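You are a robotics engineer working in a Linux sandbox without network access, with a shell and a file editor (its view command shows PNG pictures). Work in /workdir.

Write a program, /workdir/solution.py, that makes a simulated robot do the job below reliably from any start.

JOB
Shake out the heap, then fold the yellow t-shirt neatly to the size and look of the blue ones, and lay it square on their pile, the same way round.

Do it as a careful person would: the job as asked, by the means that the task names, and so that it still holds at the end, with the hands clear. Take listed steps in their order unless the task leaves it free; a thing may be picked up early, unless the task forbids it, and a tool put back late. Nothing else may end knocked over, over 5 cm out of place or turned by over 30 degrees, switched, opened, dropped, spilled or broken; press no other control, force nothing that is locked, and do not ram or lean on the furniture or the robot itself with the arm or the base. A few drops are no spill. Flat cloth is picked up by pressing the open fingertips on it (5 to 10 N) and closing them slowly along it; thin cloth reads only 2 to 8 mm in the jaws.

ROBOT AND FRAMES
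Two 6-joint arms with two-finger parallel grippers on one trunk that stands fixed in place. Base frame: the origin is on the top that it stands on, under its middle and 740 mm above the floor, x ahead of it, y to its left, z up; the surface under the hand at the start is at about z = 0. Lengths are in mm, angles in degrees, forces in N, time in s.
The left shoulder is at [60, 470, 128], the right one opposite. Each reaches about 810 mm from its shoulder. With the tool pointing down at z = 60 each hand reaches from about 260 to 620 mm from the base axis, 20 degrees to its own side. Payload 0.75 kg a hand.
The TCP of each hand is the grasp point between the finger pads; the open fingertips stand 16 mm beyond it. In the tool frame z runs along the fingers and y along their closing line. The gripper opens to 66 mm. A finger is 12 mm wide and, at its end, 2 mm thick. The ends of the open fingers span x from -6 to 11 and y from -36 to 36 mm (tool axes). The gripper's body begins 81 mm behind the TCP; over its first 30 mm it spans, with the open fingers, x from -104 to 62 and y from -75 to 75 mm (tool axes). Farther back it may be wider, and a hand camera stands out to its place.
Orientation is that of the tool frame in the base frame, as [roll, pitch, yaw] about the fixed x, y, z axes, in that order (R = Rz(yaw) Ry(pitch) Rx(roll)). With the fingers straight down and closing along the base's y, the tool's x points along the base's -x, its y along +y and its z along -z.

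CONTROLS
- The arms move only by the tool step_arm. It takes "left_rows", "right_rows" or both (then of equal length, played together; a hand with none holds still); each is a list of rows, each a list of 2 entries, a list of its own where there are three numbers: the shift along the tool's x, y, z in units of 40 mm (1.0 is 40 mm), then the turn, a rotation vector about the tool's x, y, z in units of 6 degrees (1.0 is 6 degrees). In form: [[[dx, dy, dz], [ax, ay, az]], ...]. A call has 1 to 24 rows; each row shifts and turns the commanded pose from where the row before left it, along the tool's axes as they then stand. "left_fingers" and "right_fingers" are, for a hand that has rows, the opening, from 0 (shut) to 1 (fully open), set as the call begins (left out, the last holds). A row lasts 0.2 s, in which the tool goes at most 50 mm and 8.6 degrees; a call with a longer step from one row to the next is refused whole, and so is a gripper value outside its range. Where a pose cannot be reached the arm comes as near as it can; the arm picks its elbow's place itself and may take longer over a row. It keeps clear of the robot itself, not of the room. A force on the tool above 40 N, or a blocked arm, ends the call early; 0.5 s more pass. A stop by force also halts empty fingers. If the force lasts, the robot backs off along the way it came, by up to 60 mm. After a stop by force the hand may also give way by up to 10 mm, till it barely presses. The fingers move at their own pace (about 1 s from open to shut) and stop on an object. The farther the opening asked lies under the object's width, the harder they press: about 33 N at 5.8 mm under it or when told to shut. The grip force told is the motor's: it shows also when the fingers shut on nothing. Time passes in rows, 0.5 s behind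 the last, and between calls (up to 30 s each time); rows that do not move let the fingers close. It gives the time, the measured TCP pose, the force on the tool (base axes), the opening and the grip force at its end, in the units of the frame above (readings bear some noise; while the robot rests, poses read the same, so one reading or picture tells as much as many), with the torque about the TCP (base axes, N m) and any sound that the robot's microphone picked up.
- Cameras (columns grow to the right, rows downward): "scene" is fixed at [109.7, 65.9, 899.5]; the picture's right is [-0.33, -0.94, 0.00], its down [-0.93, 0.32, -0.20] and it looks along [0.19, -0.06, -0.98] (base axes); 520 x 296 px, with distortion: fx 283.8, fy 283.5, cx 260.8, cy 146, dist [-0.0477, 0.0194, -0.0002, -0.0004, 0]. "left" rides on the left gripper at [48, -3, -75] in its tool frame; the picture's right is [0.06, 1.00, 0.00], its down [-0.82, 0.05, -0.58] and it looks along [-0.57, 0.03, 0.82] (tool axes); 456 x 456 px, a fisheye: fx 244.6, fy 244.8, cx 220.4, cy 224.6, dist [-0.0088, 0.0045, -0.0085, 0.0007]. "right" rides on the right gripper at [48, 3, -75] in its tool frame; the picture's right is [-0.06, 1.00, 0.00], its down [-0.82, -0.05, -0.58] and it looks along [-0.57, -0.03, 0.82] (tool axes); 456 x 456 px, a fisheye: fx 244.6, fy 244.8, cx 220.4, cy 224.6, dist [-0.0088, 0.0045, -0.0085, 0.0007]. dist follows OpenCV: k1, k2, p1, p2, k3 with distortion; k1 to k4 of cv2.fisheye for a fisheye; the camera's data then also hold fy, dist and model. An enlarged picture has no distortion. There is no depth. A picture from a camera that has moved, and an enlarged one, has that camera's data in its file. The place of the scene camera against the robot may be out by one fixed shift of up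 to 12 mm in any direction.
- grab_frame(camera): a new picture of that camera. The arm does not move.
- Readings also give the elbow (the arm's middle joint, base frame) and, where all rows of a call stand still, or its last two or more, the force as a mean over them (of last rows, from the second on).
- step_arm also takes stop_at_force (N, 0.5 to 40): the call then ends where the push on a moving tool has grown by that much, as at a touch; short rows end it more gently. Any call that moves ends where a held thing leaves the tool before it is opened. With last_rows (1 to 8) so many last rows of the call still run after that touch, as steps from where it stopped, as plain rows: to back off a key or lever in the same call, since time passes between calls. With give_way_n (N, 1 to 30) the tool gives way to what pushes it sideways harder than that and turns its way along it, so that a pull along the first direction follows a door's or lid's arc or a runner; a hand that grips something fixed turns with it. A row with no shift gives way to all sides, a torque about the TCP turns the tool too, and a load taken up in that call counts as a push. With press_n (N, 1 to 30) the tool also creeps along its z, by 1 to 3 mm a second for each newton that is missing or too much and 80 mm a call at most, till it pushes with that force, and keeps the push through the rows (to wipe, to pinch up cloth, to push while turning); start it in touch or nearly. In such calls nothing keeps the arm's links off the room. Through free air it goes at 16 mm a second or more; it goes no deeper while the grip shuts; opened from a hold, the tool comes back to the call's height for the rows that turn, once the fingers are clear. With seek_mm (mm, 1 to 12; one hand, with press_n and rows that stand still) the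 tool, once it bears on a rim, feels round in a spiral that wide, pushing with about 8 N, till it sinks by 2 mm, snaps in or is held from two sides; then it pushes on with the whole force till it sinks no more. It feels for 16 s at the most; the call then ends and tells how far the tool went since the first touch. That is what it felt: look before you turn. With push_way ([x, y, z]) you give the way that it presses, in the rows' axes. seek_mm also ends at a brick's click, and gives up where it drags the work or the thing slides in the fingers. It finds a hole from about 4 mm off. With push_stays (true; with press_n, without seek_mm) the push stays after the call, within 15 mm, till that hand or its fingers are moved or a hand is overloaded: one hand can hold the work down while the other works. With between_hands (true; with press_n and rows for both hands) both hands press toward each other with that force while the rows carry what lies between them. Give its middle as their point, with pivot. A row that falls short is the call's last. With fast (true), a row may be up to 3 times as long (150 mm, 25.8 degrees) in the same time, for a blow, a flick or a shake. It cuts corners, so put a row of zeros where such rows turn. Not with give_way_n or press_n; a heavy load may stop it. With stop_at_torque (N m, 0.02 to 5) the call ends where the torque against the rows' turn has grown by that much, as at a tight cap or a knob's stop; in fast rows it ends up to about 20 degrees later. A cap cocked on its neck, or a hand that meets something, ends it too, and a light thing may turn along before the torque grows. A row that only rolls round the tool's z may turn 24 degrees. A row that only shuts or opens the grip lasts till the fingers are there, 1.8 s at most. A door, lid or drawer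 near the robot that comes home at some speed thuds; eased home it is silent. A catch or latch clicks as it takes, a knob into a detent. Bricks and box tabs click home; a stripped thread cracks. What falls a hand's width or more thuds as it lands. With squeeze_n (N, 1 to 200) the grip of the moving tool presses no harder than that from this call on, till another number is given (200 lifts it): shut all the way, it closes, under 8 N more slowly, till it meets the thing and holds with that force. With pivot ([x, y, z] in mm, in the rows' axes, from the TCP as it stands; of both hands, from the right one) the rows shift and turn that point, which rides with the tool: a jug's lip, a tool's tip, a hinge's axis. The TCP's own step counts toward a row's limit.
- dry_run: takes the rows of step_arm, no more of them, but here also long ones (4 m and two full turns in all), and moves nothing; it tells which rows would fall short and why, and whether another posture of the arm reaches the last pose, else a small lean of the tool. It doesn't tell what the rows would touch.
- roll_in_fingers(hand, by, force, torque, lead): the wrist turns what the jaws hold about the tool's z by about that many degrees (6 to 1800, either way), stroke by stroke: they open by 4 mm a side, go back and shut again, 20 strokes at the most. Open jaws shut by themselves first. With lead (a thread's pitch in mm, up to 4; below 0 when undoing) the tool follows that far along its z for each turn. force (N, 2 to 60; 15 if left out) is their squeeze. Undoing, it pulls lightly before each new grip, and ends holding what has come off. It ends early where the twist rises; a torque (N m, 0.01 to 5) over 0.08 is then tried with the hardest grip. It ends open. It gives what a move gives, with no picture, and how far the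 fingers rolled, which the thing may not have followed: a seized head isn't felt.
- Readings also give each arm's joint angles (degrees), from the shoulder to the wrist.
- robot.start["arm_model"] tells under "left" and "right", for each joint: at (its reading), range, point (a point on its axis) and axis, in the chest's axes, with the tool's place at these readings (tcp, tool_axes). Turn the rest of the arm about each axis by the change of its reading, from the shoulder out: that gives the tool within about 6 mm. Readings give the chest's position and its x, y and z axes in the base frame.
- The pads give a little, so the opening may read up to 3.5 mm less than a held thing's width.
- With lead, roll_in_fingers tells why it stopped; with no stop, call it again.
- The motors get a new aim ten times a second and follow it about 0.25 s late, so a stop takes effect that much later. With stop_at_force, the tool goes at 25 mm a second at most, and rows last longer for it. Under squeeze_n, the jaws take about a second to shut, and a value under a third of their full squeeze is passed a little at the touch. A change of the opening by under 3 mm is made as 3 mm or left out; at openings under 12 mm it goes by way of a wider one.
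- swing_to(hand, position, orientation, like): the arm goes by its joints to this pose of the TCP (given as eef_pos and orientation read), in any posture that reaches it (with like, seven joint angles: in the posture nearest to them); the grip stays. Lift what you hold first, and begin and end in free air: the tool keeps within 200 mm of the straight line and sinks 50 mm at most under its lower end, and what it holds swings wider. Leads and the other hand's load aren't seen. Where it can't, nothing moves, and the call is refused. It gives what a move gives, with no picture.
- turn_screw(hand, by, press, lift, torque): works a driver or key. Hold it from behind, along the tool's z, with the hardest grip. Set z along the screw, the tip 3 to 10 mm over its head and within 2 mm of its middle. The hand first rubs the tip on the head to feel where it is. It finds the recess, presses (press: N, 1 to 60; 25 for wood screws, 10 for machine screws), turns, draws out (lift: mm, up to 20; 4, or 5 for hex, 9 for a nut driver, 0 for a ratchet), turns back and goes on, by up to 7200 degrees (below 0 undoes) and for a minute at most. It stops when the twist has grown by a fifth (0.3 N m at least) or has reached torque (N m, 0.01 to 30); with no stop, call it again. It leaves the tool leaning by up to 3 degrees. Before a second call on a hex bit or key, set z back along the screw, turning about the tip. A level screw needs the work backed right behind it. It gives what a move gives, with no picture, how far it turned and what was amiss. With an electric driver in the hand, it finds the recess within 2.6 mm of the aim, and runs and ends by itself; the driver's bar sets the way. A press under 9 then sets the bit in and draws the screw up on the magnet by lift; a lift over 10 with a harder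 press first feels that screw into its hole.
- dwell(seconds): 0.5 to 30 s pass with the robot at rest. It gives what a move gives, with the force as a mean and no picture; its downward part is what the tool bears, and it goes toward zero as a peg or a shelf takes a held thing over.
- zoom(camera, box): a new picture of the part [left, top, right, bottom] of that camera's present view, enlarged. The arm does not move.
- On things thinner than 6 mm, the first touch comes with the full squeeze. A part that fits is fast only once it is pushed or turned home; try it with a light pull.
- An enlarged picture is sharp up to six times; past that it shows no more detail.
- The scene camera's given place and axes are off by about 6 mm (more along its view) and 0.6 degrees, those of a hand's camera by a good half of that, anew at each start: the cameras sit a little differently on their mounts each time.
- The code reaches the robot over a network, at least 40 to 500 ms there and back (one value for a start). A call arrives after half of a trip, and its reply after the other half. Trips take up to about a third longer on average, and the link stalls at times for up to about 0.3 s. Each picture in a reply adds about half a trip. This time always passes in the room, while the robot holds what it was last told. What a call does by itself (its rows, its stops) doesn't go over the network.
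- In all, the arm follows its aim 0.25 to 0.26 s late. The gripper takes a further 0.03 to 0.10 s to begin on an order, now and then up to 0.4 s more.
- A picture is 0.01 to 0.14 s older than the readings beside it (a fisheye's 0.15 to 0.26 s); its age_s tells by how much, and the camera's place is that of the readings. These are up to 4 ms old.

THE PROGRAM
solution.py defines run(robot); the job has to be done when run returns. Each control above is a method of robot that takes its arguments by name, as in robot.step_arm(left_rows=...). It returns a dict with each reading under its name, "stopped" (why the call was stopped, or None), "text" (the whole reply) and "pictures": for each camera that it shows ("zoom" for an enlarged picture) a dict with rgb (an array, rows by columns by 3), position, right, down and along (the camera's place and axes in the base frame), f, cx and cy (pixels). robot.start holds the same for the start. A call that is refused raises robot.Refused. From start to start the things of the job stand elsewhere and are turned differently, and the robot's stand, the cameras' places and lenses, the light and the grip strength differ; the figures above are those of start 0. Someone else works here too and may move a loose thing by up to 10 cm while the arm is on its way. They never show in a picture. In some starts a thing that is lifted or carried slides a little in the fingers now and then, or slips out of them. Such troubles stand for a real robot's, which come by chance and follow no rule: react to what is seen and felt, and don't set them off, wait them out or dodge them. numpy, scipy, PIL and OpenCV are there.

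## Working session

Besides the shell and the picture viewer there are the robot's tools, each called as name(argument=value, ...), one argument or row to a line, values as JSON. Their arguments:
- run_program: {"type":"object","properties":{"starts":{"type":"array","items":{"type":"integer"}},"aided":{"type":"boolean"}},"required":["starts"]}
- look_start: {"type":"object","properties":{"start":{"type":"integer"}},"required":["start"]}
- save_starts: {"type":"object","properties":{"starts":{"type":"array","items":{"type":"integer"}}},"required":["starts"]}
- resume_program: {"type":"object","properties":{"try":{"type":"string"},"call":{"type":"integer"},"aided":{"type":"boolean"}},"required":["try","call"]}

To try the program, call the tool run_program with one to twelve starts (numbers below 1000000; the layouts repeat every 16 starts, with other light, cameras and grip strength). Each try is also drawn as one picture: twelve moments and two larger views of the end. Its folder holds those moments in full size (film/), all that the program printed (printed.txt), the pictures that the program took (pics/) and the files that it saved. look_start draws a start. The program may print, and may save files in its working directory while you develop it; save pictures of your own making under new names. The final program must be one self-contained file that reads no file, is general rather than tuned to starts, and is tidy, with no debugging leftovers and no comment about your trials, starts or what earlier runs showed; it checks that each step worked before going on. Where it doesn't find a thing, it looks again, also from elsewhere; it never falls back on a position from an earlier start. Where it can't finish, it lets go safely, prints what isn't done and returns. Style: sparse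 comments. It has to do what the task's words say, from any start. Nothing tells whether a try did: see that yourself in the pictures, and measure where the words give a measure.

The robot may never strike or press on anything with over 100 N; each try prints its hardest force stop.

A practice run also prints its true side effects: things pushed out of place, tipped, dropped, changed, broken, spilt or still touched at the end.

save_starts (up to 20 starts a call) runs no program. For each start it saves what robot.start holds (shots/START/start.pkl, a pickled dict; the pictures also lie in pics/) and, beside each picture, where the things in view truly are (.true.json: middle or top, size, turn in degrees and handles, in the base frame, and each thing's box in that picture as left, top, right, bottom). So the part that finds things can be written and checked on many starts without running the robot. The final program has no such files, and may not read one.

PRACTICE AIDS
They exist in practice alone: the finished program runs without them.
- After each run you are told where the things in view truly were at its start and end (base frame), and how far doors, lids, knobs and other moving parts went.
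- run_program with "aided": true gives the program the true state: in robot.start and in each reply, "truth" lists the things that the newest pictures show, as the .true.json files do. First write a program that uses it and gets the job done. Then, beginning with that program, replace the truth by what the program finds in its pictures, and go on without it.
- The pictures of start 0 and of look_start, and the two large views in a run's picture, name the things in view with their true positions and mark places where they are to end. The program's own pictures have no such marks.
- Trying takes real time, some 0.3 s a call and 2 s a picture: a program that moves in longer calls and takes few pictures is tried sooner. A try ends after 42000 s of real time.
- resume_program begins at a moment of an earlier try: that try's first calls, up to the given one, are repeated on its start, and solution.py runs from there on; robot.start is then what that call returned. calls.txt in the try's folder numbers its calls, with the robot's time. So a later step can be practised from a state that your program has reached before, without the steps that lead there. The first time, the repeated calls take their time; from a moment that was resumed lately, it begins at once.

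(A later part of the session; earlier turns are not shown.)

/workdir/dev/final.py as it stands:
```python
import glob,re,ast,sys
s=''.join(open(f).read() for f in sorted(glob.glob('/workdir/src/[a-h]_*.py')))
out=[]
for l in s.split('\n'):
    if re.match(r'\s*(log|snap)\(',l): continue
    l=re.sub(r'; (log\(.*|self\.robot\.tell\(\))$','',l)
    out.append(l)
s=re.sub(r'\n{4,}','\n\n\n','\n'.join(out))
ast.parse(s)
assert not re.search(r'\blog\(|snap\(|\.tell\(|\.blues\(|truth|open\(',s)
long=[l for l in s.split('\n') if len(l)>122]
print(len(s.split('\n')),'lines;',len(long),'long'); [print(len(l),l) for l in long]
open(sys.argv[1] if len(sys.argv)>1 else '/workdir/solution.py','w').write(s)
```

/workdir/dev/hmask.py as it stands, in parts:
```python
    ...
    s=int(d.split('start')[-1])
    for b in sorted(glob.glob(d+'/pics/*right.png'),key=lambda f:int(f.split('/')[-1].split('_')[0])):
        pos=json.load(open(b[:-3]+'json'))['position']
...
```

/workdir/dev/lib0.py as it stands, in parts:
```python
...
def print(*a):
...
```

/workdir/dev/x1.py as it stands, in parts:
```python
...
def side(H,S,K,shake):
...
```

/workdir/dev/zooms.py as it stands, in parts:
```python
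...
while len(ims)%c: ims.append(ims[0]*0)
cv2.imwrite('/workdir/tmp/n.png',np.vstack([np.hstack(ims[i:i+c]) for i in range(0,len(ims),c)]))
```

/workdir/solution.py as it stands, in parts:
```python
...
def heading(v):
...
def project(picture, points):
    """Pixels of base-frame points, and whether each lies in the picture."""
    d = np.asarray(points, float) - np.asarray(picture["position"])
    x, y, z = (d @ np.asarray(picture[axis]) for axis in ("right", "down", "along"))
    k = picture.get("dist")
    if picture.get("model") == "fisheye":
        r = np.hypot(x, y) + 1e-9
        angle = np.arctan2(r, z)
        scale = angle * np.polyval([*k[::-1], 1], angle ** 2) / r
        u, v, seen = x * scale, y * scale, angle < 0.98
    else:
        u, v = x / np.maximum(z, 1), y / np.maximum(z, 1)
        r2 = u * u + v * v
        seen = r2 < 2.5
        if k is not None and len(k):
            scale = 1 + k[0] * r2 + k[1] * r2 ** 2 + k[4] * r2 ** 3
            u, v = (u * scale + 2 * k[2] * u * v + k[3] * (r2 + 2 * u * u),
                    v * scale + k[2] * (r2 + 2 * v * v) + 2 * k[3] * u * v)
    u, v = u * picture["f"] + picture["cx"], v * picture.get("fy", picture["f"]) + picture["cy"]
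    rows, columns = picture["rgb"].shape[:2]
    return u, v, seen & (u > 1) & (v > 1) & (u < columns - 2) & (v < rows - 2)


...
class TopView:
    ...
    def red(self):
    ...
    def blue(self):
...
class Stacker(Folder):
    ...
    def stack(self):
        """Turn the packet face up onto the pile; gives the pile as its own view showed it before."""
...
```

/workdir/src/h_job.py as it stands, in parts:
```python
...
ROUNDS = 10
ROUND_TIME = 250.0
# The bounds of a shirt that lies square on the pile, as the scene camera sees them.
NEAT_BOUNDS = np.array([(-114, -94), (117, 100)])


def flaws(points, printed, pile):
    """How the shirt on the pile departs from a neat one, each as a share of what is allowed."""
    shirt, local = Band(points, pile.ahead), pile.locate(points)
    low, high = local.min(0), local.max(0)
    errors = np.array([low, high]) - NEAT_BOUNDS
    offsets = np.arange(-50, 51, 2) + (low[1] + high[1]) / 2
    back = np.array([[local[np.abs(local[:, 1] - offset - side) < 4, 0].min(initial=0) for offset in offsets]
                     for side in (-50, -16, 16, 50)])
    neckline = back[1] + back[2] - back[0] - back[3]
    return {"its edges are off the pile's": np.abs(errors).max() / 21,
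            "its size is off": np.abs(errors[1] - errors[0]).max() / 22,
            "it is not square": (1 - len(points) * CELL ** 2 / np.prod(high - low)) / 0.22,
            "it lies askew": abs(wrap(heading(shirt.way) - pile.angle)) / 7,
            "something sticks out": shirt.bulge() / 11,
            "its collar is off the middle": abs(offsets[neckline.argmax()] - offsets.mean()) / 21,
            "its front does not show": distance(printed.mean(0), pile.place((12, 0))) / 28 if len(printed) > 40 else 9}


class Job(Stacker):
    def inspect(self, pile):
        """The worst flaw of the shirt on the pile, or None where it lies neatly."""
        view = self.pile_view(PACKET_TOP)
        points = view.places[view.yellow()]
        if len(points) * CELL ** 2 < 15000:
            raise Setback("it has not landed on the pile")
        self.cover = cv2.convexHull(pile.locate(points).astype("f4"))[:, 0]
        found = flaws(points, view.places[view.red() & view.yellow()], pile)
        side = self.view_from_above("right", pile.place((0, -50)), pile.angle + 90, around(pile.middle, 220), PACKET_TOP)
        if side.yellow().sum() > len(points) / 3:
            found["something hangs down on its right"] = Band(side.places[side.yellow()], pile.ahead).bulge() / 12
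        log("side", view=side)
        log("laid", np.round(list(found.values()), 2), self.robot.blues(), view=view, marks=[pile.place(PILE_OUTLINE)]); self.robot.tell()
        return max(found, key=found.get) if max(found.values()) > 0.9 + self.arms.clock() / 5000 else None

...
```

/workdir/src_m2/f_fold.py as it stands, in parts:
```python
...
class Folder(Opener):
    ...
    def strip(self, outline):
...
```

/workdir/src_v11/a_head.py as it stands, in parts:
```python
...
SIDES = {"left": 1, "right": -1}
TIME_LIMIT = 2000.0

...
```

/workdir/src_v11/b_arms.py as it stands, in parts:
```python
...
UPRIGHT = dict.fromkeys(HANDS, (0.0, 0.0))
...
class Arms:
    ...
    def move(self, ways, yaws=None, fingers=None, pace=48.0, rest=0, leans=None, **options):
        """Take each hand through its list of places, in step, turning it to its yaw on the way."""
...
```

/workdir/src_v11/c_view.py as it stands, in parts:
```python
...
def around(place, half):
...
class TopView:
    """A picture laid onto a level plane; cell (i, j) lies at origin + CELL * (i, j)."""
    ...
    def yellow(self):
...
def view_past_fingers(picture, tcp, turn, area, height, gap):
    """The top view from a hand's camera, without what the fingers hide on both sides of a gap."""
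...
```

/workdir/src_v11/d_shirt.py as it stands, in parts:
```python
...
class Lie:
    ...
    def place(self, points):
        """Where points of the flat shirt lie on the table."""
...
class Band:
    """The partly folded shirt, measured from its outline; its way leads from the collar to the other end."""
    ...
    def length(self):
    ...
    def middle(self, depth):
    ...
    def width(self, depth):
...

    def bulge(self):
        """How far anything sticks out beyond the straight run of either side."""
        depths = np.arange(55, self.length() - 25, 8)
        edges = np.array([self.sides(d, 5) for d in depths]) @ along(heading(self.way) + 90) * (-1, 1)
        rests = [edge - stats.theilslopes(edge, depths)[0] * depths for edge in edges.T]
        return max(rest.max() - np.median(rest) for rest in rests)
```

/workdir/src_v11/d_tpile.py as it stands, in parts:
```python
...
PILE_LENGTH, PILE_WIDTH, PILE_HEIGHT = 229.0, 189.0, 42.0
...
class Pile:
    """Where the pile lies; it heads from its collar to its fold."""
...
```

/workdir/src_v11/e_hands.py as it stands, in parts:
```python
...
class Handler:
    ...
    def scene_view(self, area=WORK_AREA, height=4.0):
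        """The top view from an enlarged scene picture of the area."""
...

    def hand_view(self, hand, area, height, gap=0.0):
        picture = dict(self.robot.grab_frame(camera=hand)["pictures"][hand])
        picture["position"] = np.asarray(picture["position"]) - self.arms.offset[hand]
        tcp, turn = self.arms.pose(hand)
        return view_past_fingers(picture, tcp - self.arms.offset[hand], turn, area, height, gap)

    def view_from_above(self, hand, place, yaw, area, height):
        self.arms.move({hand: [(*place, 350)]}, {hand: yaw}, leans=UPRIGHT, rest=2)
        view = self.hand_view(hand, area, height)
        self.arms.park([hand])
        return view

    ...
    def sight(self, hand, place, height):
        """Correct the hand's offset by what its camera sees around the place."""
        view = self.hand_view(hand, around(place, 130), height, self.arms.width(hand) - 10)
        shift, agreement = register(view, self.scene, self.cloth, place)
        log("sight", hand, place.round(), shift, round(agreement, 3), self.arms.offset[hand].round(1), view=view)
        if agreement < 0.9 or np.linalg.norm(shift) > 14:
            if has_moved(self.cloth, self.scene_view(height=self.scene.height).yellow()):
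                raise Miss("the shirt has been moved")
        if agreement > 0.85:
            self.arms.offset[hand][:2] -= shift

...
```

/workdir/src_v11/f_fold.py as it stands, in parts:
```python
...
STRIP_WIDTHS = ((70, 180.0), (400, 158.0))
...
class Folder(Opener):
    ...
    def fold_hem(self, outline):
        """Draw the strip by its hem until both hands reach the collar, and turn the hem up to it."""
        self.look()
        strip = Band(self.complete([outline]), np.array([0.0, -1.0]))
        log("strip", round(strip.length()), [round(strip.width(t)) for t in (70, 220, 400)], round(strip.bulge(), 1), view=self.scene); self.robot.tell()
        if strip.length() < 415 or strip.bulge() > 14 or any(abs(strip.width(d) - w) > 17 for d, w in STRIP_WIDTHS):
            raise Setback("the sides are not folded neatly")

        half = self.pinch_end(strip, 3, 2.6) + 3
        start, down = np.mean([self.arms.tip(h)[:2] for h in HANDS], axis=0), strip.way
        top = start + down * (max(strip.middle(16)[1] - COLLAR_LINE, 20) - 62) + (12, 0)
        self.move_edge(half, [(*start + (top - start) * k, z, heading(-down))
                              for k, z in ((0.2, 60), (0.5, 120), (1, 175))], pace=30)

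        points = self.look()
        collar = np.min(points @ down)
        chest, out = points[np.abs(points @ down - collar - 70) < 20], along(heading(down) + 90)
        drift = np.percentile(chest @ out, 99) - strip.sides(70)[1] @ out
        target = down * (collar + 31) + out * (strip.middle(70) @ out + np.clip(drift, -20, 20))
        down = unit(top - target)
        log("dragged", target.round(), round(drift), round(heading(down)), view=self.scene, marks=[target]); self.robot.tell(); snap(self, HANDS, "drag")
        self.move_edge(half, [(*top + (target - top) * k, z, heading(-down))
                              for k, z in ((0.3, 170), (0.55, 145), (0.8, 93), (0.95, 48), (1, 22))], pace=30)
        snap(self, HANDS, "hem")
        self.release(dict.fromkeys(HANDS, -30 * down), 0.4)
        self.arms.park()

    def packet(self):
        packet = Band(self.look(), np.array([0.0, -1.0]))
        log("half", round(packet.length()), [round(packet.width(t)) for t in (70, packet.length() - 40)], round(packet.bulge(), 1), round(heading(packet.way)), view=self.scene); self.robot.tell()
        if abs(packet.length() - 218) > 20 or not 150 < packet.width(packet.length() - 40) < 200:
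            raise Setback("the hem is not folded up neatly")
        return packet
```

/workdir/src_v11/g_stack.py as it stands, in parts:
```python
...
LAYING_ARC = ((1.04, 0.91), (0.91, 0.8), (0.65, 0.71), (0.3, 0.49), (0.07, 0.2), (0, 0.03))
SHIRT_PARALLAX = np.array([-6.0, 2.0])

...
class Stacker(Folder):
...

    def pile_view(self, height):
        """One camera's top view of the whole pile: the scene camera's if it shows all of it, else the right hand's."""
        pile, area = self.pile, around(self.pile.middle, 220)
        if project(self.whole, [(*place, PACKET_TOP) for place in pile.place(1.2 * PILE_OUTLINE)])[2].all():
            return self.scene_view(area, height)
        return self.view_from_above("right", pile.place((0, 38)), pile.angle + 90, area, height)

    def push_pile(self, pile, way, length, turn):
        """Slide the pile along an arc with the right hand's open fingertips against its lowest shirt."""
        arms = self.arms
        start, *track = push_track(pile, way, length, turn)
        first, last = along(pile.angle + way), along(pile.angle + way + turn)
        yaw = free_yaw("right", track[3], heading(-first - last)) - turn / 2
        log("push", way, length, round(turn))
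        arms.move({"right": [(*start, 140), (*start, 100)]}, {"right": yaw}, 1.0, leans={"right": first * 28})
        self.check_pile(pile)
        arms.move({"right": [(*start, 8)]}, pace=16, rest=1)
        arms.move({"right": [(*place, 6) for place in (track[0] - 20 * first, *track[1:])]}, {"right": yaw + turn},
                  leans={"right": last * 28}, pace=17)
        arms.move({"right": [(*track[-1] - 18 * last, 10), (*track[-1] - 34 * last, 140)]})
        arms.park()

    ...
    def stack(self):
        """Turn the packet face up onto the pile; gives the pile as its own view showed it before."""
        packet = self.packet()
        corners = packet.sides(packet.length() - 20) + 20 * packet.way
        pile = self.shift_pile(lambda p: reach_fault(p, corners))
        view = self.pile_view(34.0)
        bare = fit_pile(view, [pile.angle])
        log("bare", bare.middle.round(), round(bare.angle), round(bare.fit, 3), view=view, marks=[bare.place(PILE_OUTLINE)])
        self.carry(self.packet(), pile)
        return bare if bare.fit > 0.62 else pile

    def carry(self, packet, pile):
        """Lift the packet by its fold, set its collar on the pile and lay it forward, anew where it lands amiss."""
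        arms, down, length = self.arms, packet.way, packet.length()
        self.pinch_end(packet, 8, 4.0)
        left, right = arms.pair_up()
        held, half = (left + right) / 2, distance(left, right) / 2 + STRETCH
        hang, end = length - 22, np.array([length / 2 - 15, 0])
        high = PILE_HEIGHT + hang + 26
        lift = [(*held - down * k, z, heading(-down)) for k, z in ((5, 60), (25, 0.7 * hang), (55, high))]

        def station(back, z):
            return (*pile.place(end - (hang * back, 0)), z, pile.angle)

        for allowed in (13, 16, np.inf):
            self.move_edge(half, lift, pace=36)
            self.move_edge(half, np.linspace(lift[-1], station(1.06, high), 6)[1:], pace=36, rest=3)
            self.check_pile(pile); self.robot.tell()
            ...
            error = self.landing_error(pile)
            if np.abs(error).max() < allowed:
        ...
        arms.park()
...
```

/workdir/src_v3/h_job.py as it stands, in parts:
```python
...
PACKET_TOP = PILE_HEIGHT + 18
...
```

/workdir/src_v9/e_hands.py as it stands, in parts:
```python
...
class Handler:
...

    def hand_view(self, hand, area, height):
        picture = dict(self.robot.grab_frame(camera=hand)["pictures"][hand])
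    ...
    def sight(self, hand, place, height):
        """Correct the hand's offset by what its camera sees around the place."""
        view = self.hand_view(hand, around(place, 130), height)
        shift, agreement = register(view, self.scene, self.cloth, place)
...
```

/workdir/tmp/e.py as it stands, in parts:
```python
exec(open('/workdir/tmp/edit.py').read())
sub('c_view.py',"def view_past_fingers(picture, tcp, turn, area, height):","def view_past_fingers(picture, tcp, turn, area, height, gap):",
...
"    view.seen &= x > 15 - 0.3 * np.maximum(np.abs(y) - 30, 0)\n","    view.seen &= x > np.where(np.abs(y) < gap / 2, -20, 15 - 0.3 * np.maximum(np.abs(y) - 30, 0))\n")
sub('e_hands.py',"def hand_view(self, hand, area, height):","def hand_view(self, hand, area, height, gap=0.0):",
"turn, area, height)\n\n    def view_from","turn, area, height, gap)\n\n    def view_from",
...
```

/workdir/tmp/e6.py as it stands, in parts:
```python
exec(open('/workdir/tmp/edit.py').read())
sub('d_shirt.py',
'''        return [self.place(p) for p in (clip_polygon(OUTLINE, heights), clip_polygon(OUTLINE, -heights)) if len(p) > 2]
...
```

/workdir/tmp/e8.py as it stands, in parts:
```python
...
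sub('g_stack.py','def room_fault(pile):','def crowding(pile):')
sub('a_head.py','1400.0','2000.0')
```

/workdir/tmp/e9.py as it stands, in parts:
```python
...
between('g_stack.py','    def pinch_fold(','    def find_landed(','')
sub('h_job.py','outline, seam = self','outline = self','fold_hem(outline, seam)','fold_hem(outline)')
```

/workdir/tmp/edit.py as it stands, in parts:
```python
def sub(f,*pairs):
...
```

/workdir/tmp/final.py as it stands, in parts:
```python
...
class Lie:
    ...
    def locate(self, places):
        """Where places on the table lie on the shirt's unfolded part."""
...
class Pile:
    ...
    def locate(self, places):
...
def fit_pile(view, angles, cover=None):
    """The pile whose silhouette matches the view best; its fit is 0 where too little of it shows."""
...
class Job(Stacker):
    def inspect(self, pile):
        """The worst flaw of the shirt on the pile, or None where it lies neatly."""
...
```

View /workdir/tmp/m.png

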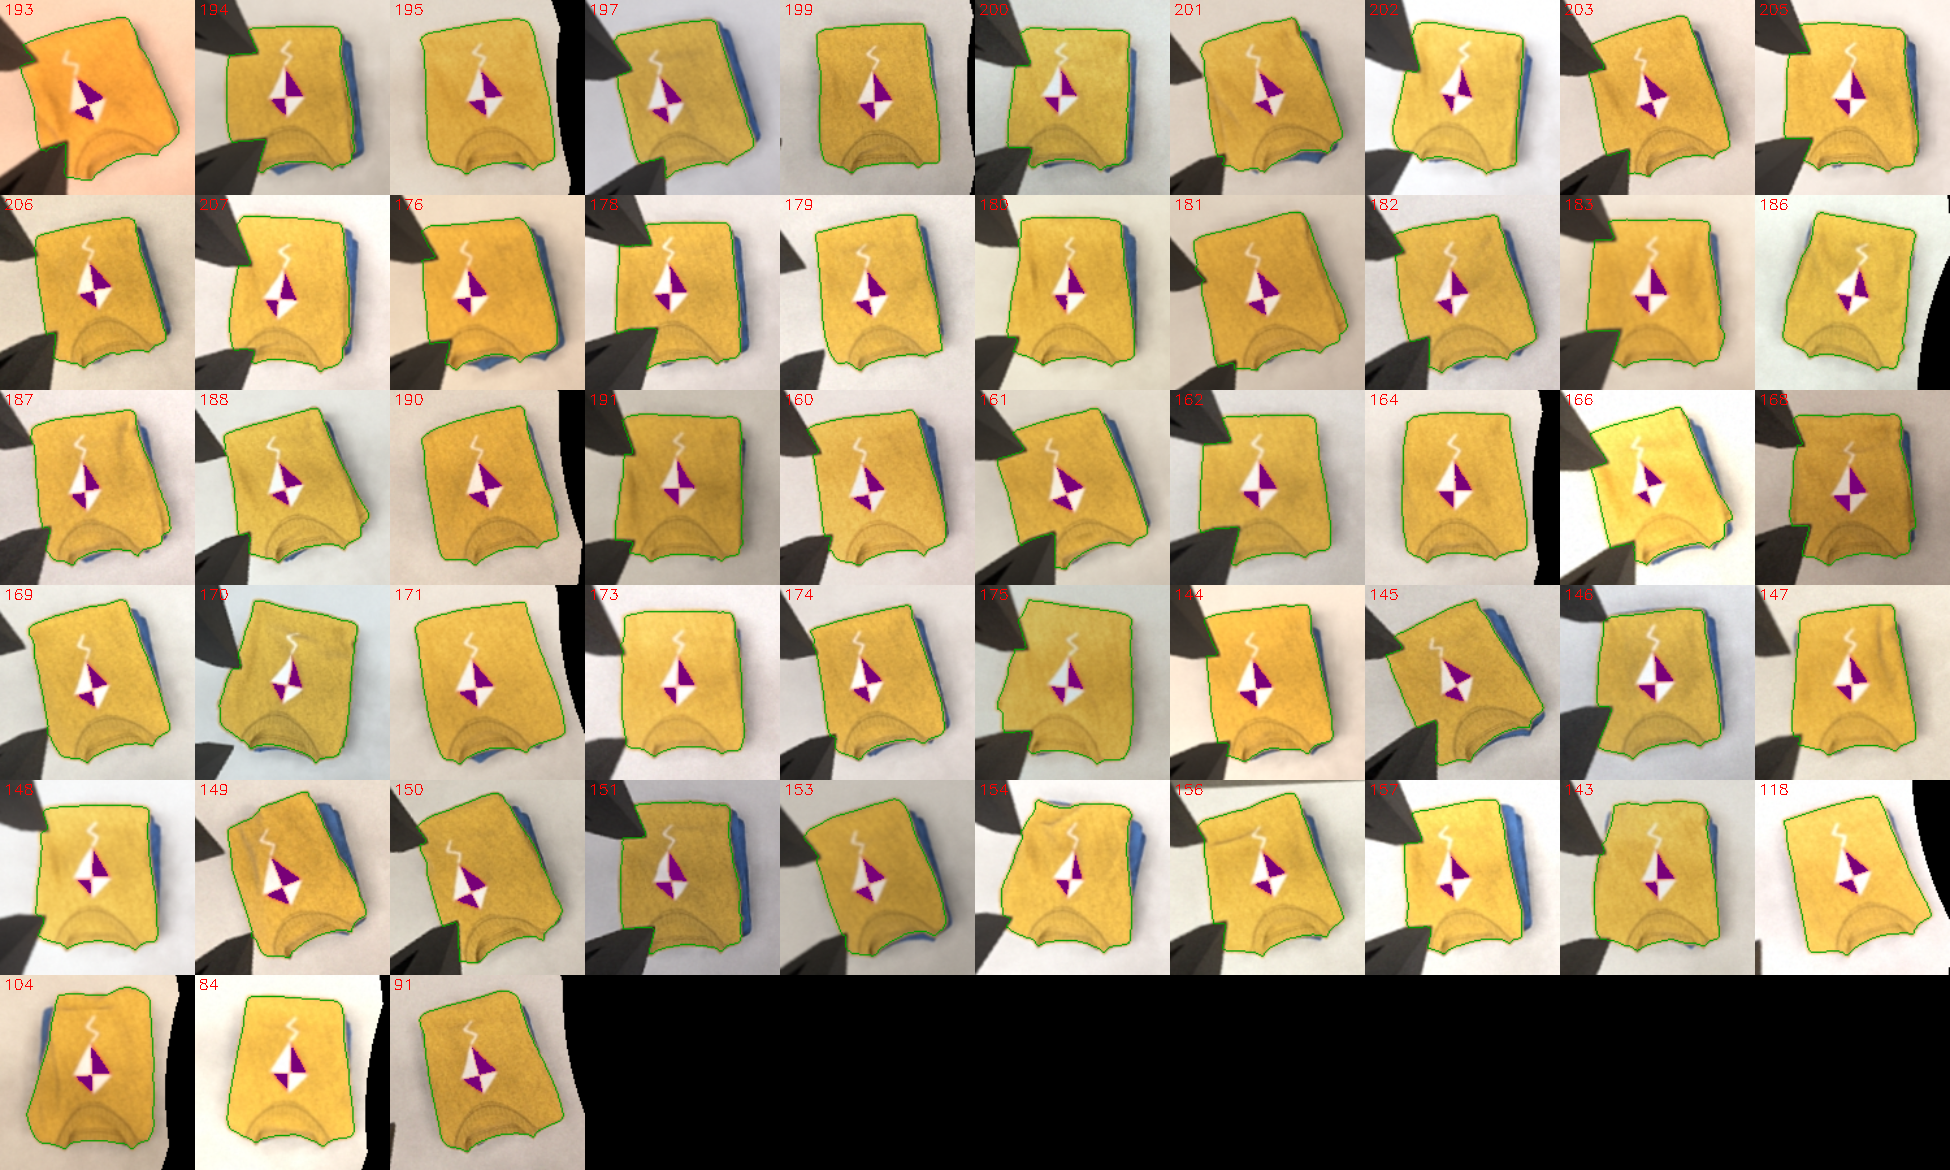

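```bash
cd /workdir; python3 - <<'E'
exec(open('/workdir/tmp/edit.py').read())
sub('a_head.py','TIME_LIMIT = 2000.0','TIME_LIMIT = 2500.0')
sub('d_shirt.py','''    def bulge(self):
        """How far anything sticks out beyond the straight run of either side."""''','''    def bulges(self):
        """How far anything sticks out beyond the straight run of the right and of the left side."""''')
sub('d_shirt.py','return max(rest.max() - np.median(rest) for rest in rests)','return [rest.max() - np.median(rest) for rest in rests]')
sub('e_hands.py','''        self.arms.move({hand: [(*place, 350)]}, {hand: yaw}, leans=UPRIGHT, rest=2)
        view = self.hand_view(hand, area, height)
''','''        self.arms.move({hand: [(*place, 350)]}, {hand: yaw}, 1.0, leans=UPRIGHT, rest=2)
        view = self.hand_view(hand, area, height)
''')
sub('e_hands.py','def hand_view(self, hand, area, height, gap=0.0):','def hand_view(self, hand, area, height):')
sub('e_hands.py','turn, area, height, gap)','turn, area, height, self.arms.width(hand) - 10)')
sub('e_hands.py','around(place, 130), height, self.arms.width(hand) - 10)','around(place, 130), height)')
s=open('/workdir/src/f_fold.py').read().replace('strip.bulge()','max(strip.bulges())').replace('packet.bulge()','max(packet.bulges())')
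s=s.replace('''        if strip.length() < 415 or max(strip.bulges()) > 14 or any(abs(strip.width(d) - w) > 17 for d, w in STRIP_WIDTHS):
''','''        width_error = max(abs(strip.width(depth) - width) for depth, width in STRIP_WIDTHS)
        if strip.length() < 415 or max(strip.bulges()) > 14 or width_error > 17:
''')
open('/workdir/src/f_fold.py','w').write(s)
s=open('/workdir/src/g_stack.py').read()
a,b=s.index('    def pile_view'),s.index('    def push_pile')
s=s[:a]+'''    def pile_view(self, height, aside=26.0):
        """What the right hand sees from high above the pile, so far to the left of its middle."""
        pile = self.pile
        return self.view_from_above("right", pile.place((0, aside)), pile.angle + 90, around(pile.middle, 220), height)

'''+s[b:]
s=s.replace('length / 2 - 15','length / 2 - 17').replace('np.array([-6.0, 2.0])','np.array([-8.0, 3.0])').replace('gives the pile as its own view showed it before','gives the pile as the right hand saw it before')
open('/workdir/src/g_stack.py','w').write(s)
sub('h_job.py','''ROUND_TIME = 250.0
# The bounds of a shirt that lies square on the pile, as the scene camera sees them.
NEAT_BOUNDS = np.array([(-114, -94), (117, 100)])
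''','''ROUND_TIME = 600.0
NEAT_BOUNDS = np.outer((-0.5, 0.5), (PILE_LENGTH, PILE_WIDTH))
''')
sub('h_job.py','shirt.bulge() / 11','max(shirt.bulges()) / 11')
sub('h_job.py','view = self.pile_view(PACKET_TOP)','view = self.pile_view(PILE_HEIGHT + 10)')
s=open('/workdir/src/h_job.py').read()
a,b=s.index('        side = self.view_from_above'),s.index('        log("side"')
s=s[:a]+'''        slanted = (self.pile_view(PACKET_TOP, -50), self.scene_view(around(pile.middle, 220), PACKET_TOP))
        hanging = [Band(side.places[side.yellow()], pile.ahead).bulges()[index] for index, side in enumerate(slanted)
                   if side.yellow().sum() > len(points) / 2]
        found["something hangs down"] = max(hanging, default=0) / 12
'''+s[b:].replace('view=side','view=slanted[0]')
open('/workdir/src/h_job.py','w').write(s)
E
grep -n "bulge\|hand_view\|PILE_LENGTH" src/*.py | cut -c1-170
cat > tmp/t1.py <<'E'
import sys,glob,json,cv2,numpy as np,re,pickle
for f in sorted(glob.glob('/workdir/src/*.py')): exec(open(f).read())
def load(f):
    p=json.load(open(f[:-3]+'json')); p['rgb']=cv2.imread(f)[...,::-1].copy(); return p
# left bulge from the scene camera's first pile view after inspection (may be cut by the picture's edge)
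for run in (50,51):
  for d in sorted(glob.glob('/workdir/runs/%03d_*'%run)):
    R=pickle.load(open(d+'/rec.pkl','rb')); L=open(d+'/log.txt').read(); out=[]
    for m in re.finditer(r'<v(\d+)> laid',L):
        r=[r for r in R if r['v']==int(m.group(1))][0]; P=Pile(*map(float,re.findall(r'pile \[ *([-\d.]+) +([-\d.]+)\] ([-\d]+)',L[:m.start()])[-1]))
        v=TopView(r['pic'],around(P.middle,220),60.); y=v.yellow(); out.append((int(y.sum()*4),np.round(Band(v.places[y],P.ahead).bulges(),1).tolist()))
    print(d[-3:],out)
# finger mask at full opening, from the start pictures
ims=[]
for s in sorted(glob.glob('/workdir/shots/*/start.pkl'))[:8]:
    S=pickle.load(open(s,'rb')); p=dict(S['pictures']['right']); tcp=np.array(S['right_eef_pos']); T=Rotation.from_euler('xyz',S['right_orientation'],degrees=True)
    v=view_past_fingers(p,tcp,T,around(tcp,260),tcp[2]-16-298,56); im=v.rgb.copy(); im[~v.seen,2]=200; ims.append(im[:260,:260,::-1])
cv2.imwrite('/workdir/tmp/m.png',np.vstack([np.hstack(ims[:4]),np.hstack(ims[4:])]))
E
python3 tmp/t1.py
```

```text
src/d_shirt.py:116:    def bulges(self):
src/d_tpile.py:5:PILE_LENGTH, PILE_WIDTH, PILE_HEIGHT = 229.0, 189.0, 42.0
src/e_hands.py:86:    def hand_view(self, hand, area, height):
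src/e_hands.py:94:        view = self.hand_view(hand, area, height)
src/e_hands.py:140:        view = self.hand_view(hand, around(place, 130), height)
src/f_fold.py:82:        log("strip", round(strip.length()), [round(strip.width(t)) for t in (70, 220, 400)], round(max(strip.bulges()), 1), view=self.scene); self.robot.
src/f_fold.py:84:        if strip.length() < 415 or max(strip.bulges()) > 14 or width_error > 17:
src/f_fold.py:108:        log("half", round(packet.length()), [round(packet.width(t)) for t in (70, packet.length() - 40)], round(max(packet.bulges()), 1), round(heading(
src/h_job.py:7:NEAT_BOUNDS = np.outer((-0.5, 0.5), (PILE_LENGTH, PILE_WIDTH))
src/h_job.py:23:            "something sticks out": max(shirt.bulges()) / 11,
src/h_job.py:38:        hanging = [Band(side.places[side.yellow()], pile.ahead).bulges()[index] for index, side in enumerate(slanted)
160 [(39616, [1.6, 1.2])]
161 [(40588, [1.4, 1.1])]
162 [(40956, [1.9, 2.5])]
164 [(38728, [0.5, 1.8])]
166 [(41528, [0.7, 5.7])]
168 [(39300, [1.0, 1.6])]
169 [(39408, [1.4, 3.5])]
170 [(42692, [1.5, 2.1]), (40144, [3.2, 1.5])]
171 [(40580, [2.3, 1.4]), (39868, [1.3, 1.5])]
173 [(38988, [5.0, 4.2])]
174 [(38084, [1.3, 4.4])]
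175 [(45340, [1.6, 2.4]), (45636, [1.0, 3.3]), (43468, [1.2, 0.6])]
176 [(42028, [1.4, 1.7]), (39220, [0.8, 0.5])]
178 [(39432, [1.3, 0.8])]
179 [(38016, [0.9, 1.4])]
180 [(38856, [1.0, 1.8])]
181 [(41780, [4.0, 2.2]), (39388, [0.6, 1.6])]
182 [(41092, [1.6, 2.3])]
183 [(40040, [1.9, 0.8])]
186 [(20916, [0.7, 2.5])]
187 [(39880, [2.8, 1.7]), (39140, [0.6, 1.1])]
188 [(40588, [2.3, 3.1])]
190 [(37916, [1.8, 1.2])]
191 [(41144, [0.8, 1.1])]
```

View /workdir/tmp/m.png

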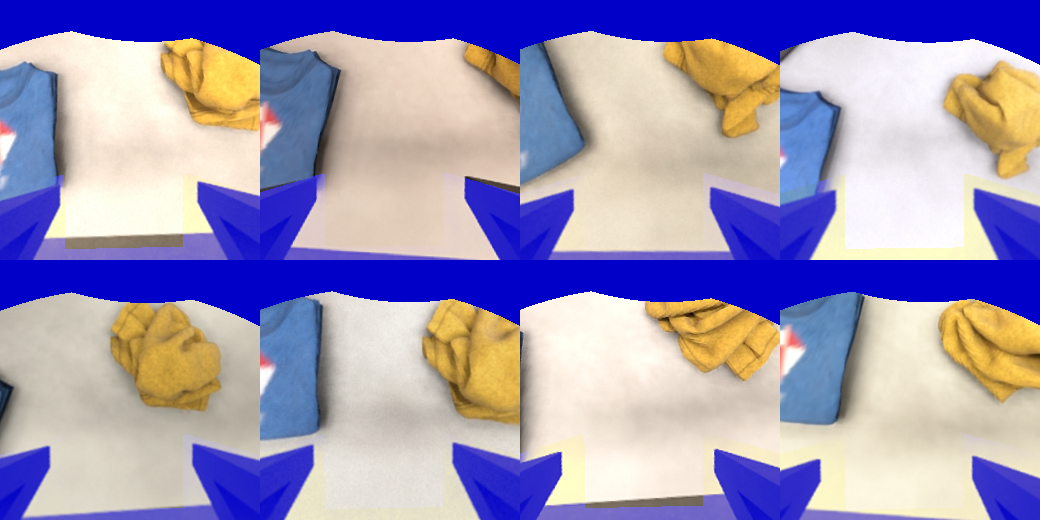

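```bash
cd /workdir; sed -i 's/aside=26.0/aside=34.0/' src/g_stack.py; python3 dev/final.py; cat > tmp/t2.py <<'E'
import sys,glob,json,cv2,numpy as np,re,pickle
exec(open('/workdir/solution.py').read())
for run,s in ((50,164),(50,171),(51,186),(51,190)):
    d=glob.glob('/workdir/runs/%03d_*start%d'%(run,s))[0]; R=pickle.load(open(d+'/rec.pkl','rb')); L=open(d+'/log.txt').read()
    for m in re.finditer(r'<v(\d+)> laid (\[[^\]]*\])',L):
        v=int(m.group(1)); vb=int(re.findall(r'<v(\d+)> bare',L[:m.start()])[-1])
        Q=[[r for r in R if r['v']==vb-1][-1]]+[r for r in R if r['v']==v-2]+[[r for r in R if r['v']==v][0]]
        class Rb:
            Refused=KeyError; start=dict(Q[0]['read'],time_s=250,left_grip_width=66,right_grip_width=30)
            def grab_frame(s,camera): return {'pictures':{camera:R[0]['pic'] if camera=='scene' else Q.pop(0)['pic']}}
            def zoom(s,**k): return {'pictures':{'zoom':Q.pop(0)['pic']}}
            def step_arm(s,**k): return dict(Q[0]['read'],stopped=None)
        J=Job(Rb()); J.pile=Pile(*map(float,re.findall(r'pile \[ *([-\d.]+) +([-\d.]+)\] ([-\d]+)',L[:m.start()])[-1]))
        J.arms.move=lambda *a,**k: J.arms.readings.update(Q[0]['read']); J.arms.park=lambda *a:0
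        bare=fit_pile(J.pile_view(34.),[J.pile.angle]); keep=[]
        f0=flaws
        def spy(*a): keep.append(f0(*a)); loc=a[2].locate(a[0]); keep.append((np.array([loc.min(0),loc.max(0)])-NEAT_BOUNDS).T.ravel().round()); return keep[0]
        flaws=spy; r=J.inspect(bare); flaws=f0
        print(s,round(bare.fit,3),r,np.round(list(keep[0].values()),2),keep[1],m.group(2))
E
python3 tmp/t2.py
```

```text
1315 lines; 0 long
164 0.955 None [0.13 0.11 0.57 0.13 0.15 0.67 0.42 0.26] [ 0.  3. -0.  1.] [0.79 0.36 0.52 0.08 0.14 0.63 0.35 0.31]
171 0.967 its collar is off the middle [0.8  0.51 0.57 0.22 0.11 1.14 0.62 0.17] [ 7. 17. -3.  8.] [0.49 0.16 0.57 0.22 0.14 1.16 0.61 0.14]
171 0.965 None [0.67 0.62 0.59 0.53 0.19 0.86 0.86 0.39] [-5.  9. 12. 14.] [0.71 0.35 0.54 0.48 0.12 0.74 0.96 0.34]
186 0.964 None [0.28 0.33 0.53 0.29 0.1  0.48 0.43 0.23] [ 6. -1. -0. -1.] [0.46 0.6  0.55 0.36 0.13 0.42 0.37 0.18]
190 0.911 None [0.47 0.22 0.53 0.07 0.26 0.48 0.64 0.26] [-2. -7. 10.  8.] [0.9  0.59 0.51 0.44 0.25 0.21 0.33 0.22]
```

run_program(
  starts=[208,209,210,212,213,214,216,217,219,220,221,222],
)

```text
start 208: the program ran to its end; ended at 253 s after 142 calls; force stops 0; side effects: none; picture: runs/053_start208/film.png
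truly, at the start (base frame, mm): yellow t-shirt middle [224.0, 17.0, 32.0], its own corners (two of the hem, then the upper outer ends) [[220.0, 96.0, 1.0], [228.0, 24.0, 1.0], [126.0, -32.0, 1.0], [301.0, 72.0, 1.0]], the middle of its top edge [202.0, -67.0, 5.0], 21% lying open; folded blue t-shirt middle [310.0, -349.0, 31.0], turned 93.0 degrees; folded blue t-shirt middle [298.0, -355.0, 10.0], turned 91.0 degrees
truly, at the end (base frame, mm): yellow t-shirt middle [319.0, -348.0, 55.0], its own corners (two of the hem, then the upper outer ends) [[230.0, -421.0, 51.0], [232.0, -338.0, 53.0], [284.0, -396.0, 67.0], [296.0, -310.0, 51.0]], the middle of its top edge [209.0, -369.0, 43.0], 27% lying open; folded blue t-shirt middle [311.0, -350.0, 31.0], turned 100.0 degrees; folded blue t-shirt middle [300.0, -362.0, 10.0], turned 98.0 degrees
Looking again: the right hand has not got all the cloth

start 209: the program ran to its end; ended at 274 s after 128 calls; force stops 0; side effects: none; picture: runs/053_start209/film.png
truly, at the start (base frame, mm): yellow t-shirt middle [252.0, -30.0, 35.0], its own corners (two of the hem, then the upper outer ends) [[208.0, -23.0, 1.0], [258.0, -3.0, 2.0], [368.0, -21.0, 1.0], [212.0, -88.0, 1.0]], the middle of its top edge [282.0, -31.0, 56.0], 18% lying open; folded blue t-shirt middle [339.0, -425.0, 31.0], turned 81.0 degrees; folded blue t-shirt middle [329.0, -422.0, 10.0], turned 79.0 degrees
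truly, at the end (base frame, mm): yellow t-shirt middle [338.0, -412.0, 55.0], its own corners (two of the hem, then the upper outer ends) [[237.0, -477.0, 46.0], [254.0, -382.0, 49.0], [282.0, -455.0, 64.0], [302.0, -389.0, 47.0]], the middle of its top edge [226.0, -411.0, 43.0], 27% lying open; folded blue t-shirt middle [333.0, -415.0, 31.0], turned 91.0 degrees; folded blue t-shirt middle [322.0, -418.0, 10.0], turned 90.0 degrees

start 210: the program ran to its end; ended at 317 s after 166 calls; force stops 0; side effects: none; picture: runs/053_start210/film.png
truly, at the start (base frame, mm): yellow t-shirt middle [274.0, -33.0, 32.0], its own corners (two of the hem, then the upper outer ends) [[270.0, 46.0, 1.0], [278.0, -26.0, 1.0], [176.0, -82.0, 1.0], [351.0, 22.0, 1.0]], the middle of its top edge [252.0, -117.0, 5.0], 21% lying open; folded blue t-shirt middle [305.0, -359.0, 31.0], turned 115.0 degrees; folded blue t-shirt middle [298.0, -365.0, 10.0], turned 112.0 degrees
truly, at the end (base frame, mm): yellow t-shirt middle [309.0, -368.0, 56.0], its own corners (two of the hem, then the upper outer ends) [[257.0, -457.0, 43.0], [223.0, -373.0, 59.0], [306.0, -428.0, 68.0], [266.0, -350.0, 50.0]], the middle of its top edge [212.0, -415.0, 43.0], 27% lying open; folded blue t-shirt middle [306.0, -365.0, 31.0], turned 115.0 degrees; folded blue t-shirt middle [298.0, -368.0, 10.0], turned 114.0 degrees

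start 212: the program ran to its end; ended at 304 s after 164 calls; force stops 0; side effects: none; picture: runs/053_start212/film.png
truly, at the start (base frame, mm): yellow t-shirt middle [202.0, 20.0, 35.0], its own corners (two of the hem, then the upper outer ends) [[158.0, 27.0, 1.0], [208.0, 47.0, 2.0], [318.0, 29.0, 1.0], [162.0, -38.0, 1.0]], the middle of its top edge [232.0, 19.0, 56.0], 18% lying open; folded blue t-shirt middle [308.0, -346.0, 31.0], turned 117.0 degrees; folded blue t-shirt middle [302.0, -351.0, 10.0], turned 114.0 degrees
truly, at the end (base frame, mm): yellow t-shirt middle [311.0, -328.0, 56.0], its own corners (two of the hem, then the upper outer ends) [[232.0, -404.0, 54.0], [226.0, -355.0, 55.0], [290.0, -407.0, 58.0], [262.0, -300.0, 55.0]], the middle of its top edge [218.0, -374.0, 51.0], 25% lying open; folded blue t-shirt middle [307.0, -331.0, 31.0], turned 117.0 degrees; folded blue t-shirt middle [299.0, -334.0, 10.0], turned 115.0 degrees

start 213: the program ran to its end; ended at 289 s after 142 calls; force stops 0; side effects: none; picture: runs/053_start213/film.png
truly, at the start (base frame, mm): yellow t-shirt middle [202.0, 20.0, 35.0], its own corners (two of the hem, then the upper outer ends) [[158.0, 27.0, 1.0], [208.0, 47.0, 2.0], [318.0, 29.0, 1.0], [162.0, -38.0, 1.0]], the middle of its top edge [232.0, 19.0, 56.0], 18% lying open; folded blue t-shirt middle [330.0, -344.0, 31.0], turned 85.0 degrees; folded blue t-shirt middle [320.0, -343.0, 10.0], turned 83.0 degrees
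truly, at the end (base frame, mm): yellow t-shirt middle [341.0, -350.0, 55.0], its own corners (two of the hem, then the upper outer ends) [[237.0, -417.0, 50.0], [264.0, -309.0, 54.0], [298.0, -407.0, 60.0], [307.0, -314.0, 47.0]], the middle of its top edge [232.0, -341.0, 43.0], 27% lying open; folded blue t-shirt middle [337.0, -353.0, 31.0], turned 89.0 degrees; folded blue t-shirt middle [326.0, -354.0, 10.0], turned 87.0 degrees
Gripping again: the right hand has not got all the cloth

start 214: the program ran to its end; ended at 616 s after 320 calls; force stops 0; side effects: none; picture: runs/053_start214/film.png
truly, at the start (base frame, mm): yellow t-shirt middle [228.0, 20.0, 35.0], its own corners (two of the hem, then the upper outer ends) [[272.0, 13.0, 1.0], [222.0, -7.0, 2.0], [112.0, 10.0, 1.0], [268.0, 78.0, 1.0]], the middle of its top edge [198.0, 21.0, 56.0], 18% lying open; folded blue t-shirt middle [305.0, -332.0, 31.0], turned 66.0 degrees; folded blue t-shirt middle [296.0, -337.0, 10.0], turned 64.0 degrees
truly, at the end (base frame, mm): yellow t-shirt middle [309.0, -320.0, 56.0], its own corners (two of the hem, then the upper outer ends) [[203.0, -314.0, 47.0], [220.0, -296.0, 50.0], [254.0, -368.0, 60.0], [315.0, -281.0, 55.0]], the middle of its top edge [206.0, -293.0, 43.0], 25% lying open; folded blue t-shirt middle [306.0, -320.0, 31.0], turned 76.0 degrees; folded blue t-shirt middle [297.0, -317.0, 10.0], turned 76.0 degrees
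Starting over, as the shirt lies on the pile, but its front does not show

start 216: the program ran to its end; ended at 262 s after 151 calls; force stops 0; side effects: none; picture: runs/053_start216/film.png
truly, at the start (base frame, mm): yellow t-shirt middle [252.0, 20.0, 35.0], its own corners (two of the hem, then the upper outer ends) [[208.0, 27.0, 1.0], [258.0, 47.0, 2.0], [368.0, 29.0, 1.0], [212.0, -38.0, 1.0]], the middle of its top edge [282.0, 19.0, 56.0], 18% lying open; folded blue t-shirt middle [268.0, -294.0, 31.0], turned 123.0 degrees; folded blue t-shirt middle [263.0, -299.0, 10.0], turned 120.0 degrees
truly, at the end (base frame, mm): yellow t-shirt middle [288.0, -279.0, 55.0], its own corners (two of the hem, then the upper outer ends) [[249.0, -357.0, 46.0], [201.0, -301.0, 46.0], [248.0, -354.0, 61.0], [275.0, -293.0, 46.0]], the middle of its top edge [195.0, -343.0, 43.0], 29% lying open; folded blue t-shirt middle [283.0, -280.0, 31.0], turned 129.0 degrees; folded blue t-shirt middle [279.0, -286.0, 10.0], turned 126.0 degrees
Gripping again: the right hand has not got all the cloth
Gripping again: the left hand has not got all the cloth

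start 217: the program ran to its end; ended at 219 s after 129 calls; force stops 0; side effects: none; picture: runs/053_start217/film.png
truly, at the start (base frame, mm): yellow t-shirt middle [252.0, -30.0, 35.0], its own corners (two of the hem, then the upper outer ends) [[208.0, -23.0, 1.0], [258.0, -3.0, 2.0], [368.0, -21.0, 1.0], [212.0, -88.0, 1.0]], the middle of its top edge [282.0, -31.0, 56.0], 18% lying open; folded blue t-shirt middle [306.0, -360.0, 31.0], turned 86.0 degrees; folded blue t-shirt middle [296.0, -359.0, 10.0], turned 84.0 degrees
truly, at the end (base frame, mm): yellow t-shirt middle [312.0, -362.0, 57.0], its own corners (two of the hem, then the upper outer ends) [[227.0, -433.0, 66.0], [221.0, -321.0, 48.0], [270.0, -426.0, 64.0], [283.0, -338.0, 60.0]], the middle of its top edge [204.0, -375.0, 46.0], 25% lying open; folded blue t-shirt middle [299.0, -356.0, 31.0], turned 94.0 degrees; folded blue t-shirt middle [287.0, -364.0, 10.0], turned 93.0 degrees

start 219: the program ran to its end; ended at 330 s after 162 calls; force stops 0; side effects: none; picture: runs/053_start219/film.png
truly, at the start (base frame, mm): yellow t-shirt middle [252.0, -30.0, 35.0], its own corners (two of the hem, then the upper outer ends) [[208.0, -23.0, 1.0], [258.0, -3.0, 2.0], [368.0, -21.0, 1.0], [212.0, -88.0, 1.0]], the middle of its top edge [282.0, -31.0, 56.0], 18% lying open; folded blue t-shirt middle [316.0, -422.0, 31.0], turned 79.0 degrees; folded blue t-shirt middle [306.0, -420.0, 10.0], turned 76.0 degrees
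truly, at the end (base frame, mm): yellow t-shirt middle [319.0, -426.0, 55.0], its own corners (two of the hem, then the upper outer ends) [[213.0, -480.0, 48.0], [245.0, -371.0, 43.0], [266.0, -484.0, 64.0], [292.0, -384.0, 56.0]], the middle of its top edge [208.0, -409.0, 43.0], 27% lying open; folded blue t-shirt middle [316.0, -424.0, 31.0], turned 86.0 degrees; folded blue t-shirt middle [306.0, -422.0, 10.0], turned 84.0 degrees

start 220: the program ran to its end; ended at 253 s after 142 calls; force stops 0; side effects: none; picture: runs/053_start220/film.png
truly, at the start (base frame, mm): yellow t-shirt middle [224.0, 17.0, 32.0], its own corners (two of the hem, then the upper outer ends) [[220.0, 96.0, 1.0], [228.0, 24.0, 1.0], [126.0, -32.0, 1.0], [301.0, 72.0, 1.0]], the middle of its top edge [202.0, -67.0, 5.0], 21% lying open; folded blue t-shirt middle [323.0, -369.0, 31.0], turned 72.0 degrees; folded blue t-shirt middle [313.0, -371.0, 10.0], turned 69.0 degrees
truly, at the end (base frame, mm): yellow t-shirt middle [313.0, -363.0, 54.0], its own corners (two of the hem, then the upper outer ends) [[198.0, -411.0, 54.0], [225.0, -303.0, 43.0], [268.0, -403.0, 65.0], [279.0, -314.0, 60.0]], the middle of its top edge [204.0, -345.0, 43.0], 27% lying open; folded blue t-shirt middle [314.0, -360.0, 31.0], turned 82.0 degrees; folded blue t-shirt middle [305.0, -355.0, 10.0], turned 81.0 degrees
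Looking again: the right hand has not got all the cloth

start 221: the program ran to its end; ended at 314 s after 177 calls; force stops 0; side effects: none; picture: runs/053_start221/film.png
truly, at the start (base frame, mm): yellow t-shirt middle [274.0, 17.0, 32.0], its own corners (two of the hem, then the upper outer ends) [[270.0, 96.0, 1.0], [278.0, 24.0, 1.0], [176.0, -32.0, 1.0], [351.0, 72.0, 1.0]], the middle of its top edge [252.0, -67.0, 5.0], 21% lying open; folded blue t-shirt middle [273.0, -326.0, 31.0], turned 93.0 degrees; folded blue t-shirt middle [261.0, -332.0, 10.0], turned 90.0 degrees
truly, at the end (base frame, mm): yellow t-shirt middle [292.0, -333.0, 55.0], its own corners (two of the hem, then the upper outer ends) [[213.0, -386.0, 61.0], [195.0, -326.0, 61.0], [268.0, -386.0, 61.0], [253.0, -302.0, 51.0]], the middle of its top edge [188.0, -361.0, 45.0], 26% lying open; folded blue t-shirt middle [288.0, -333.0, 31.0], turned 107.0 degrees; folded blue t-shirt middle [278.0, -342.0, 10.0], turned 106.0 degrees
Gripping again: the right hand has not got all the cloth

start 222: the program ran to its end; ended at 236 s after 128 calls; force stops 0; side effects: none; picture: runs/053_start222/film.png
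truly, at the start (base frame, mm): yellow t-shirt middle [206.0, 23.0, 32.0], its own corners (two of the hem, then the upper outer ends) [[210.0, -56.0, 1.0], [202.0, 16.0, 1.0], [304.0, 72.0, 1.0], [129.0, -32.0, 1.0]], the middle of its top edge [228.0, 107.0, 5.0], 21% lying open; folded blue t-shirt middle [325.0, -353.0, 31.0], turned 88.0 degrees; folded blue t-shirt middle [315.0, -353.0, 10.0], turned 85.0 degrees
truly, at the end (base frame, mm): yellow t-shirt middle [329.0, -335.0, 54.0], its own corners (two of the hem, then the upper outer ends) [[235.0, -396.0, 45.0], [236.0, -279.0, 49.0], [281.0, -356.0, 62.0], [285.0, -298.0, 49.0]], the middle of its top edge [220.0, -328.0, 43.0], 29% lying open; folded blue t-shirt middle [322.0, -343.0, 31.0], turned 89.0 degrees; folded blue t-shirt middle [312.0, -343.0, 10.0], turned 87.0 degrees
```

```bash
cd /workdir; cp solution.py final_v12.py; cp -r src src_v12; cat > dev/judge.py <<'E'
import sys,glob,json,cv2,numpy as np
exec(open('/workdir/final_v12.py').read())
def load(f):
    p=json.load(open(f[:-3]+'json')); p['rgb']=cv2.imread(f)[...,::-1].copy(); return p
ims=[];A=[]
for run in sys.argv[1:]:
 for d in sorted(glob.glob('/workdir/runs/%03d_*'%int(run)),key=lambda d:int(d.split('start')[-1])):
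    s=int(d.split('start')[-1]); P=None
    for b in sorted(glob.glob(d+'/pics/*right.png'),key=lambda f:int(f.split('/')[-1].split('_')[0])):
        q=json.load(open(b[:-3]+'json')); pos=q['position']
        if pos[2]<400 or abs(heading(q['along'])-90)>45: continue
        p=load(b); w=TopView(p,around(pos,260),52.); y=w.yellow(); v=TopView(p,around(pos,260),34.)
        if v.blue().sum()*4>25000: P=fit_pile(v,[heading(q['along'])-90]); continue
        if P is None: continue
        pts=w.places[y]; F=flaws(pts,w.places[w.red()&y],P); loc=P.locate(pts); e=np.array([loc.min(0),loc.max(0)])-NEAT_BOUNDS
        A.append([s,P.fit*100,*np.ptp(loc,axis=0),*e.T.ravel(),*P.locate(w.places[w.red()&y].mean(0)),*np.array(list(F.values()))*100])
        g=np.stack(np.meshgrid(np.arange(150,-150,-0.8),np.arange(130,-130,-0.8),indexing='ij'),-1); G=P.place(g)
        u,t,_=project(p,np.dstack([G,np.full(G.shape[:2],52.)])); im=cv2.remap(p['rgb'],u.astype('f4'),t.astype('f4'),cv2.INTER_LINEAR)[...,::-1].copy()
        cv2.rectangle(im,(int((130-94.5)/.8),int((150-114.5)/.8)),(int((130+94.5)/.8),int((150+114.5)/.8)),(0,0,255),1); cv2.putText(im,str(s),(3,18),0,0.6,(0,0,0),2); ims.append(im); P=None
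np.set_printoptions(suppress=True,linewidth=200); A=np.array(A); print('start fit L W back front right left printx printy | edges size square askew bulge collar print'); print(A.round().astype(int)); print(A.mean(0).round(1)); print(A.std(0).round(1))
while len(ims)%6: ims.append(ims[0]*0)
cv2.imwrite('/workdir/tmp/n.png',np.vstack([np.hstack(ims[i:i+6]) for i in range(0,len(ims),6)]))
E
python3 dev/judge.py 53; python3 dev/last.py 53
```

```text
start fit L W back front right left printx printy | edges size square askew bulge collar print
[[208  98 230 192   2   3   4   7   5   8  35  15  55  10  22  19  38]
 [209  97 234 193  -4   1   7  10   0   8  49  21  62  21  28  10  51]
 [210  97 225 193  -3  -6  -5  -1   1   8  30  17  55  29  21  10  49]
 [212  97 225 179   3  -1   8  -2   4   6  40  46  59  15  36  19  37]
 [213  97 227 203  -3  -5  -5   9  -2  17  44  65  66  25  58  38  77]
 [214  97 228 202   2   1   0  13   9  29  60  58  58  48  57  76 104]
 [214  97 226 179   4   1  13   3  13  15  61  43  59  56  11  29  53]
 [216  97 238 204   2  11   4  19  11   9  90  68  66  87   4  10  31]
 [217  97 232 184   6   9  -4  -9   8   7  45  23  51  52  14  29  30]
 [219  98 230 193  -4  -3   1   4   0  19  20  17  57   3  28  29  78]
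 [220  95 234 194  -5   0   2   8   4  10  36  24  64   9  23   0  44]
 [221  97 226 185  -1  -4   5   1   3   1  22  17  53  15  19  19  31]
 [222  97 230 209   3   5   1  21   9  14 101  90  62   0  35  19  52]]
[215.   96.9 229.8 193.1   0.2   0.9   2.4   6.5   4.9  11.5  48.7  38.8  59.   28.6  27.3  23.4  52.1]
[ 4.4  0.6  3.7  9.1  3.5  4.9  5.1  8.   4.4  6.9 23.2 23.8  4.5 24.4 15.4 18.2 21.4]
```

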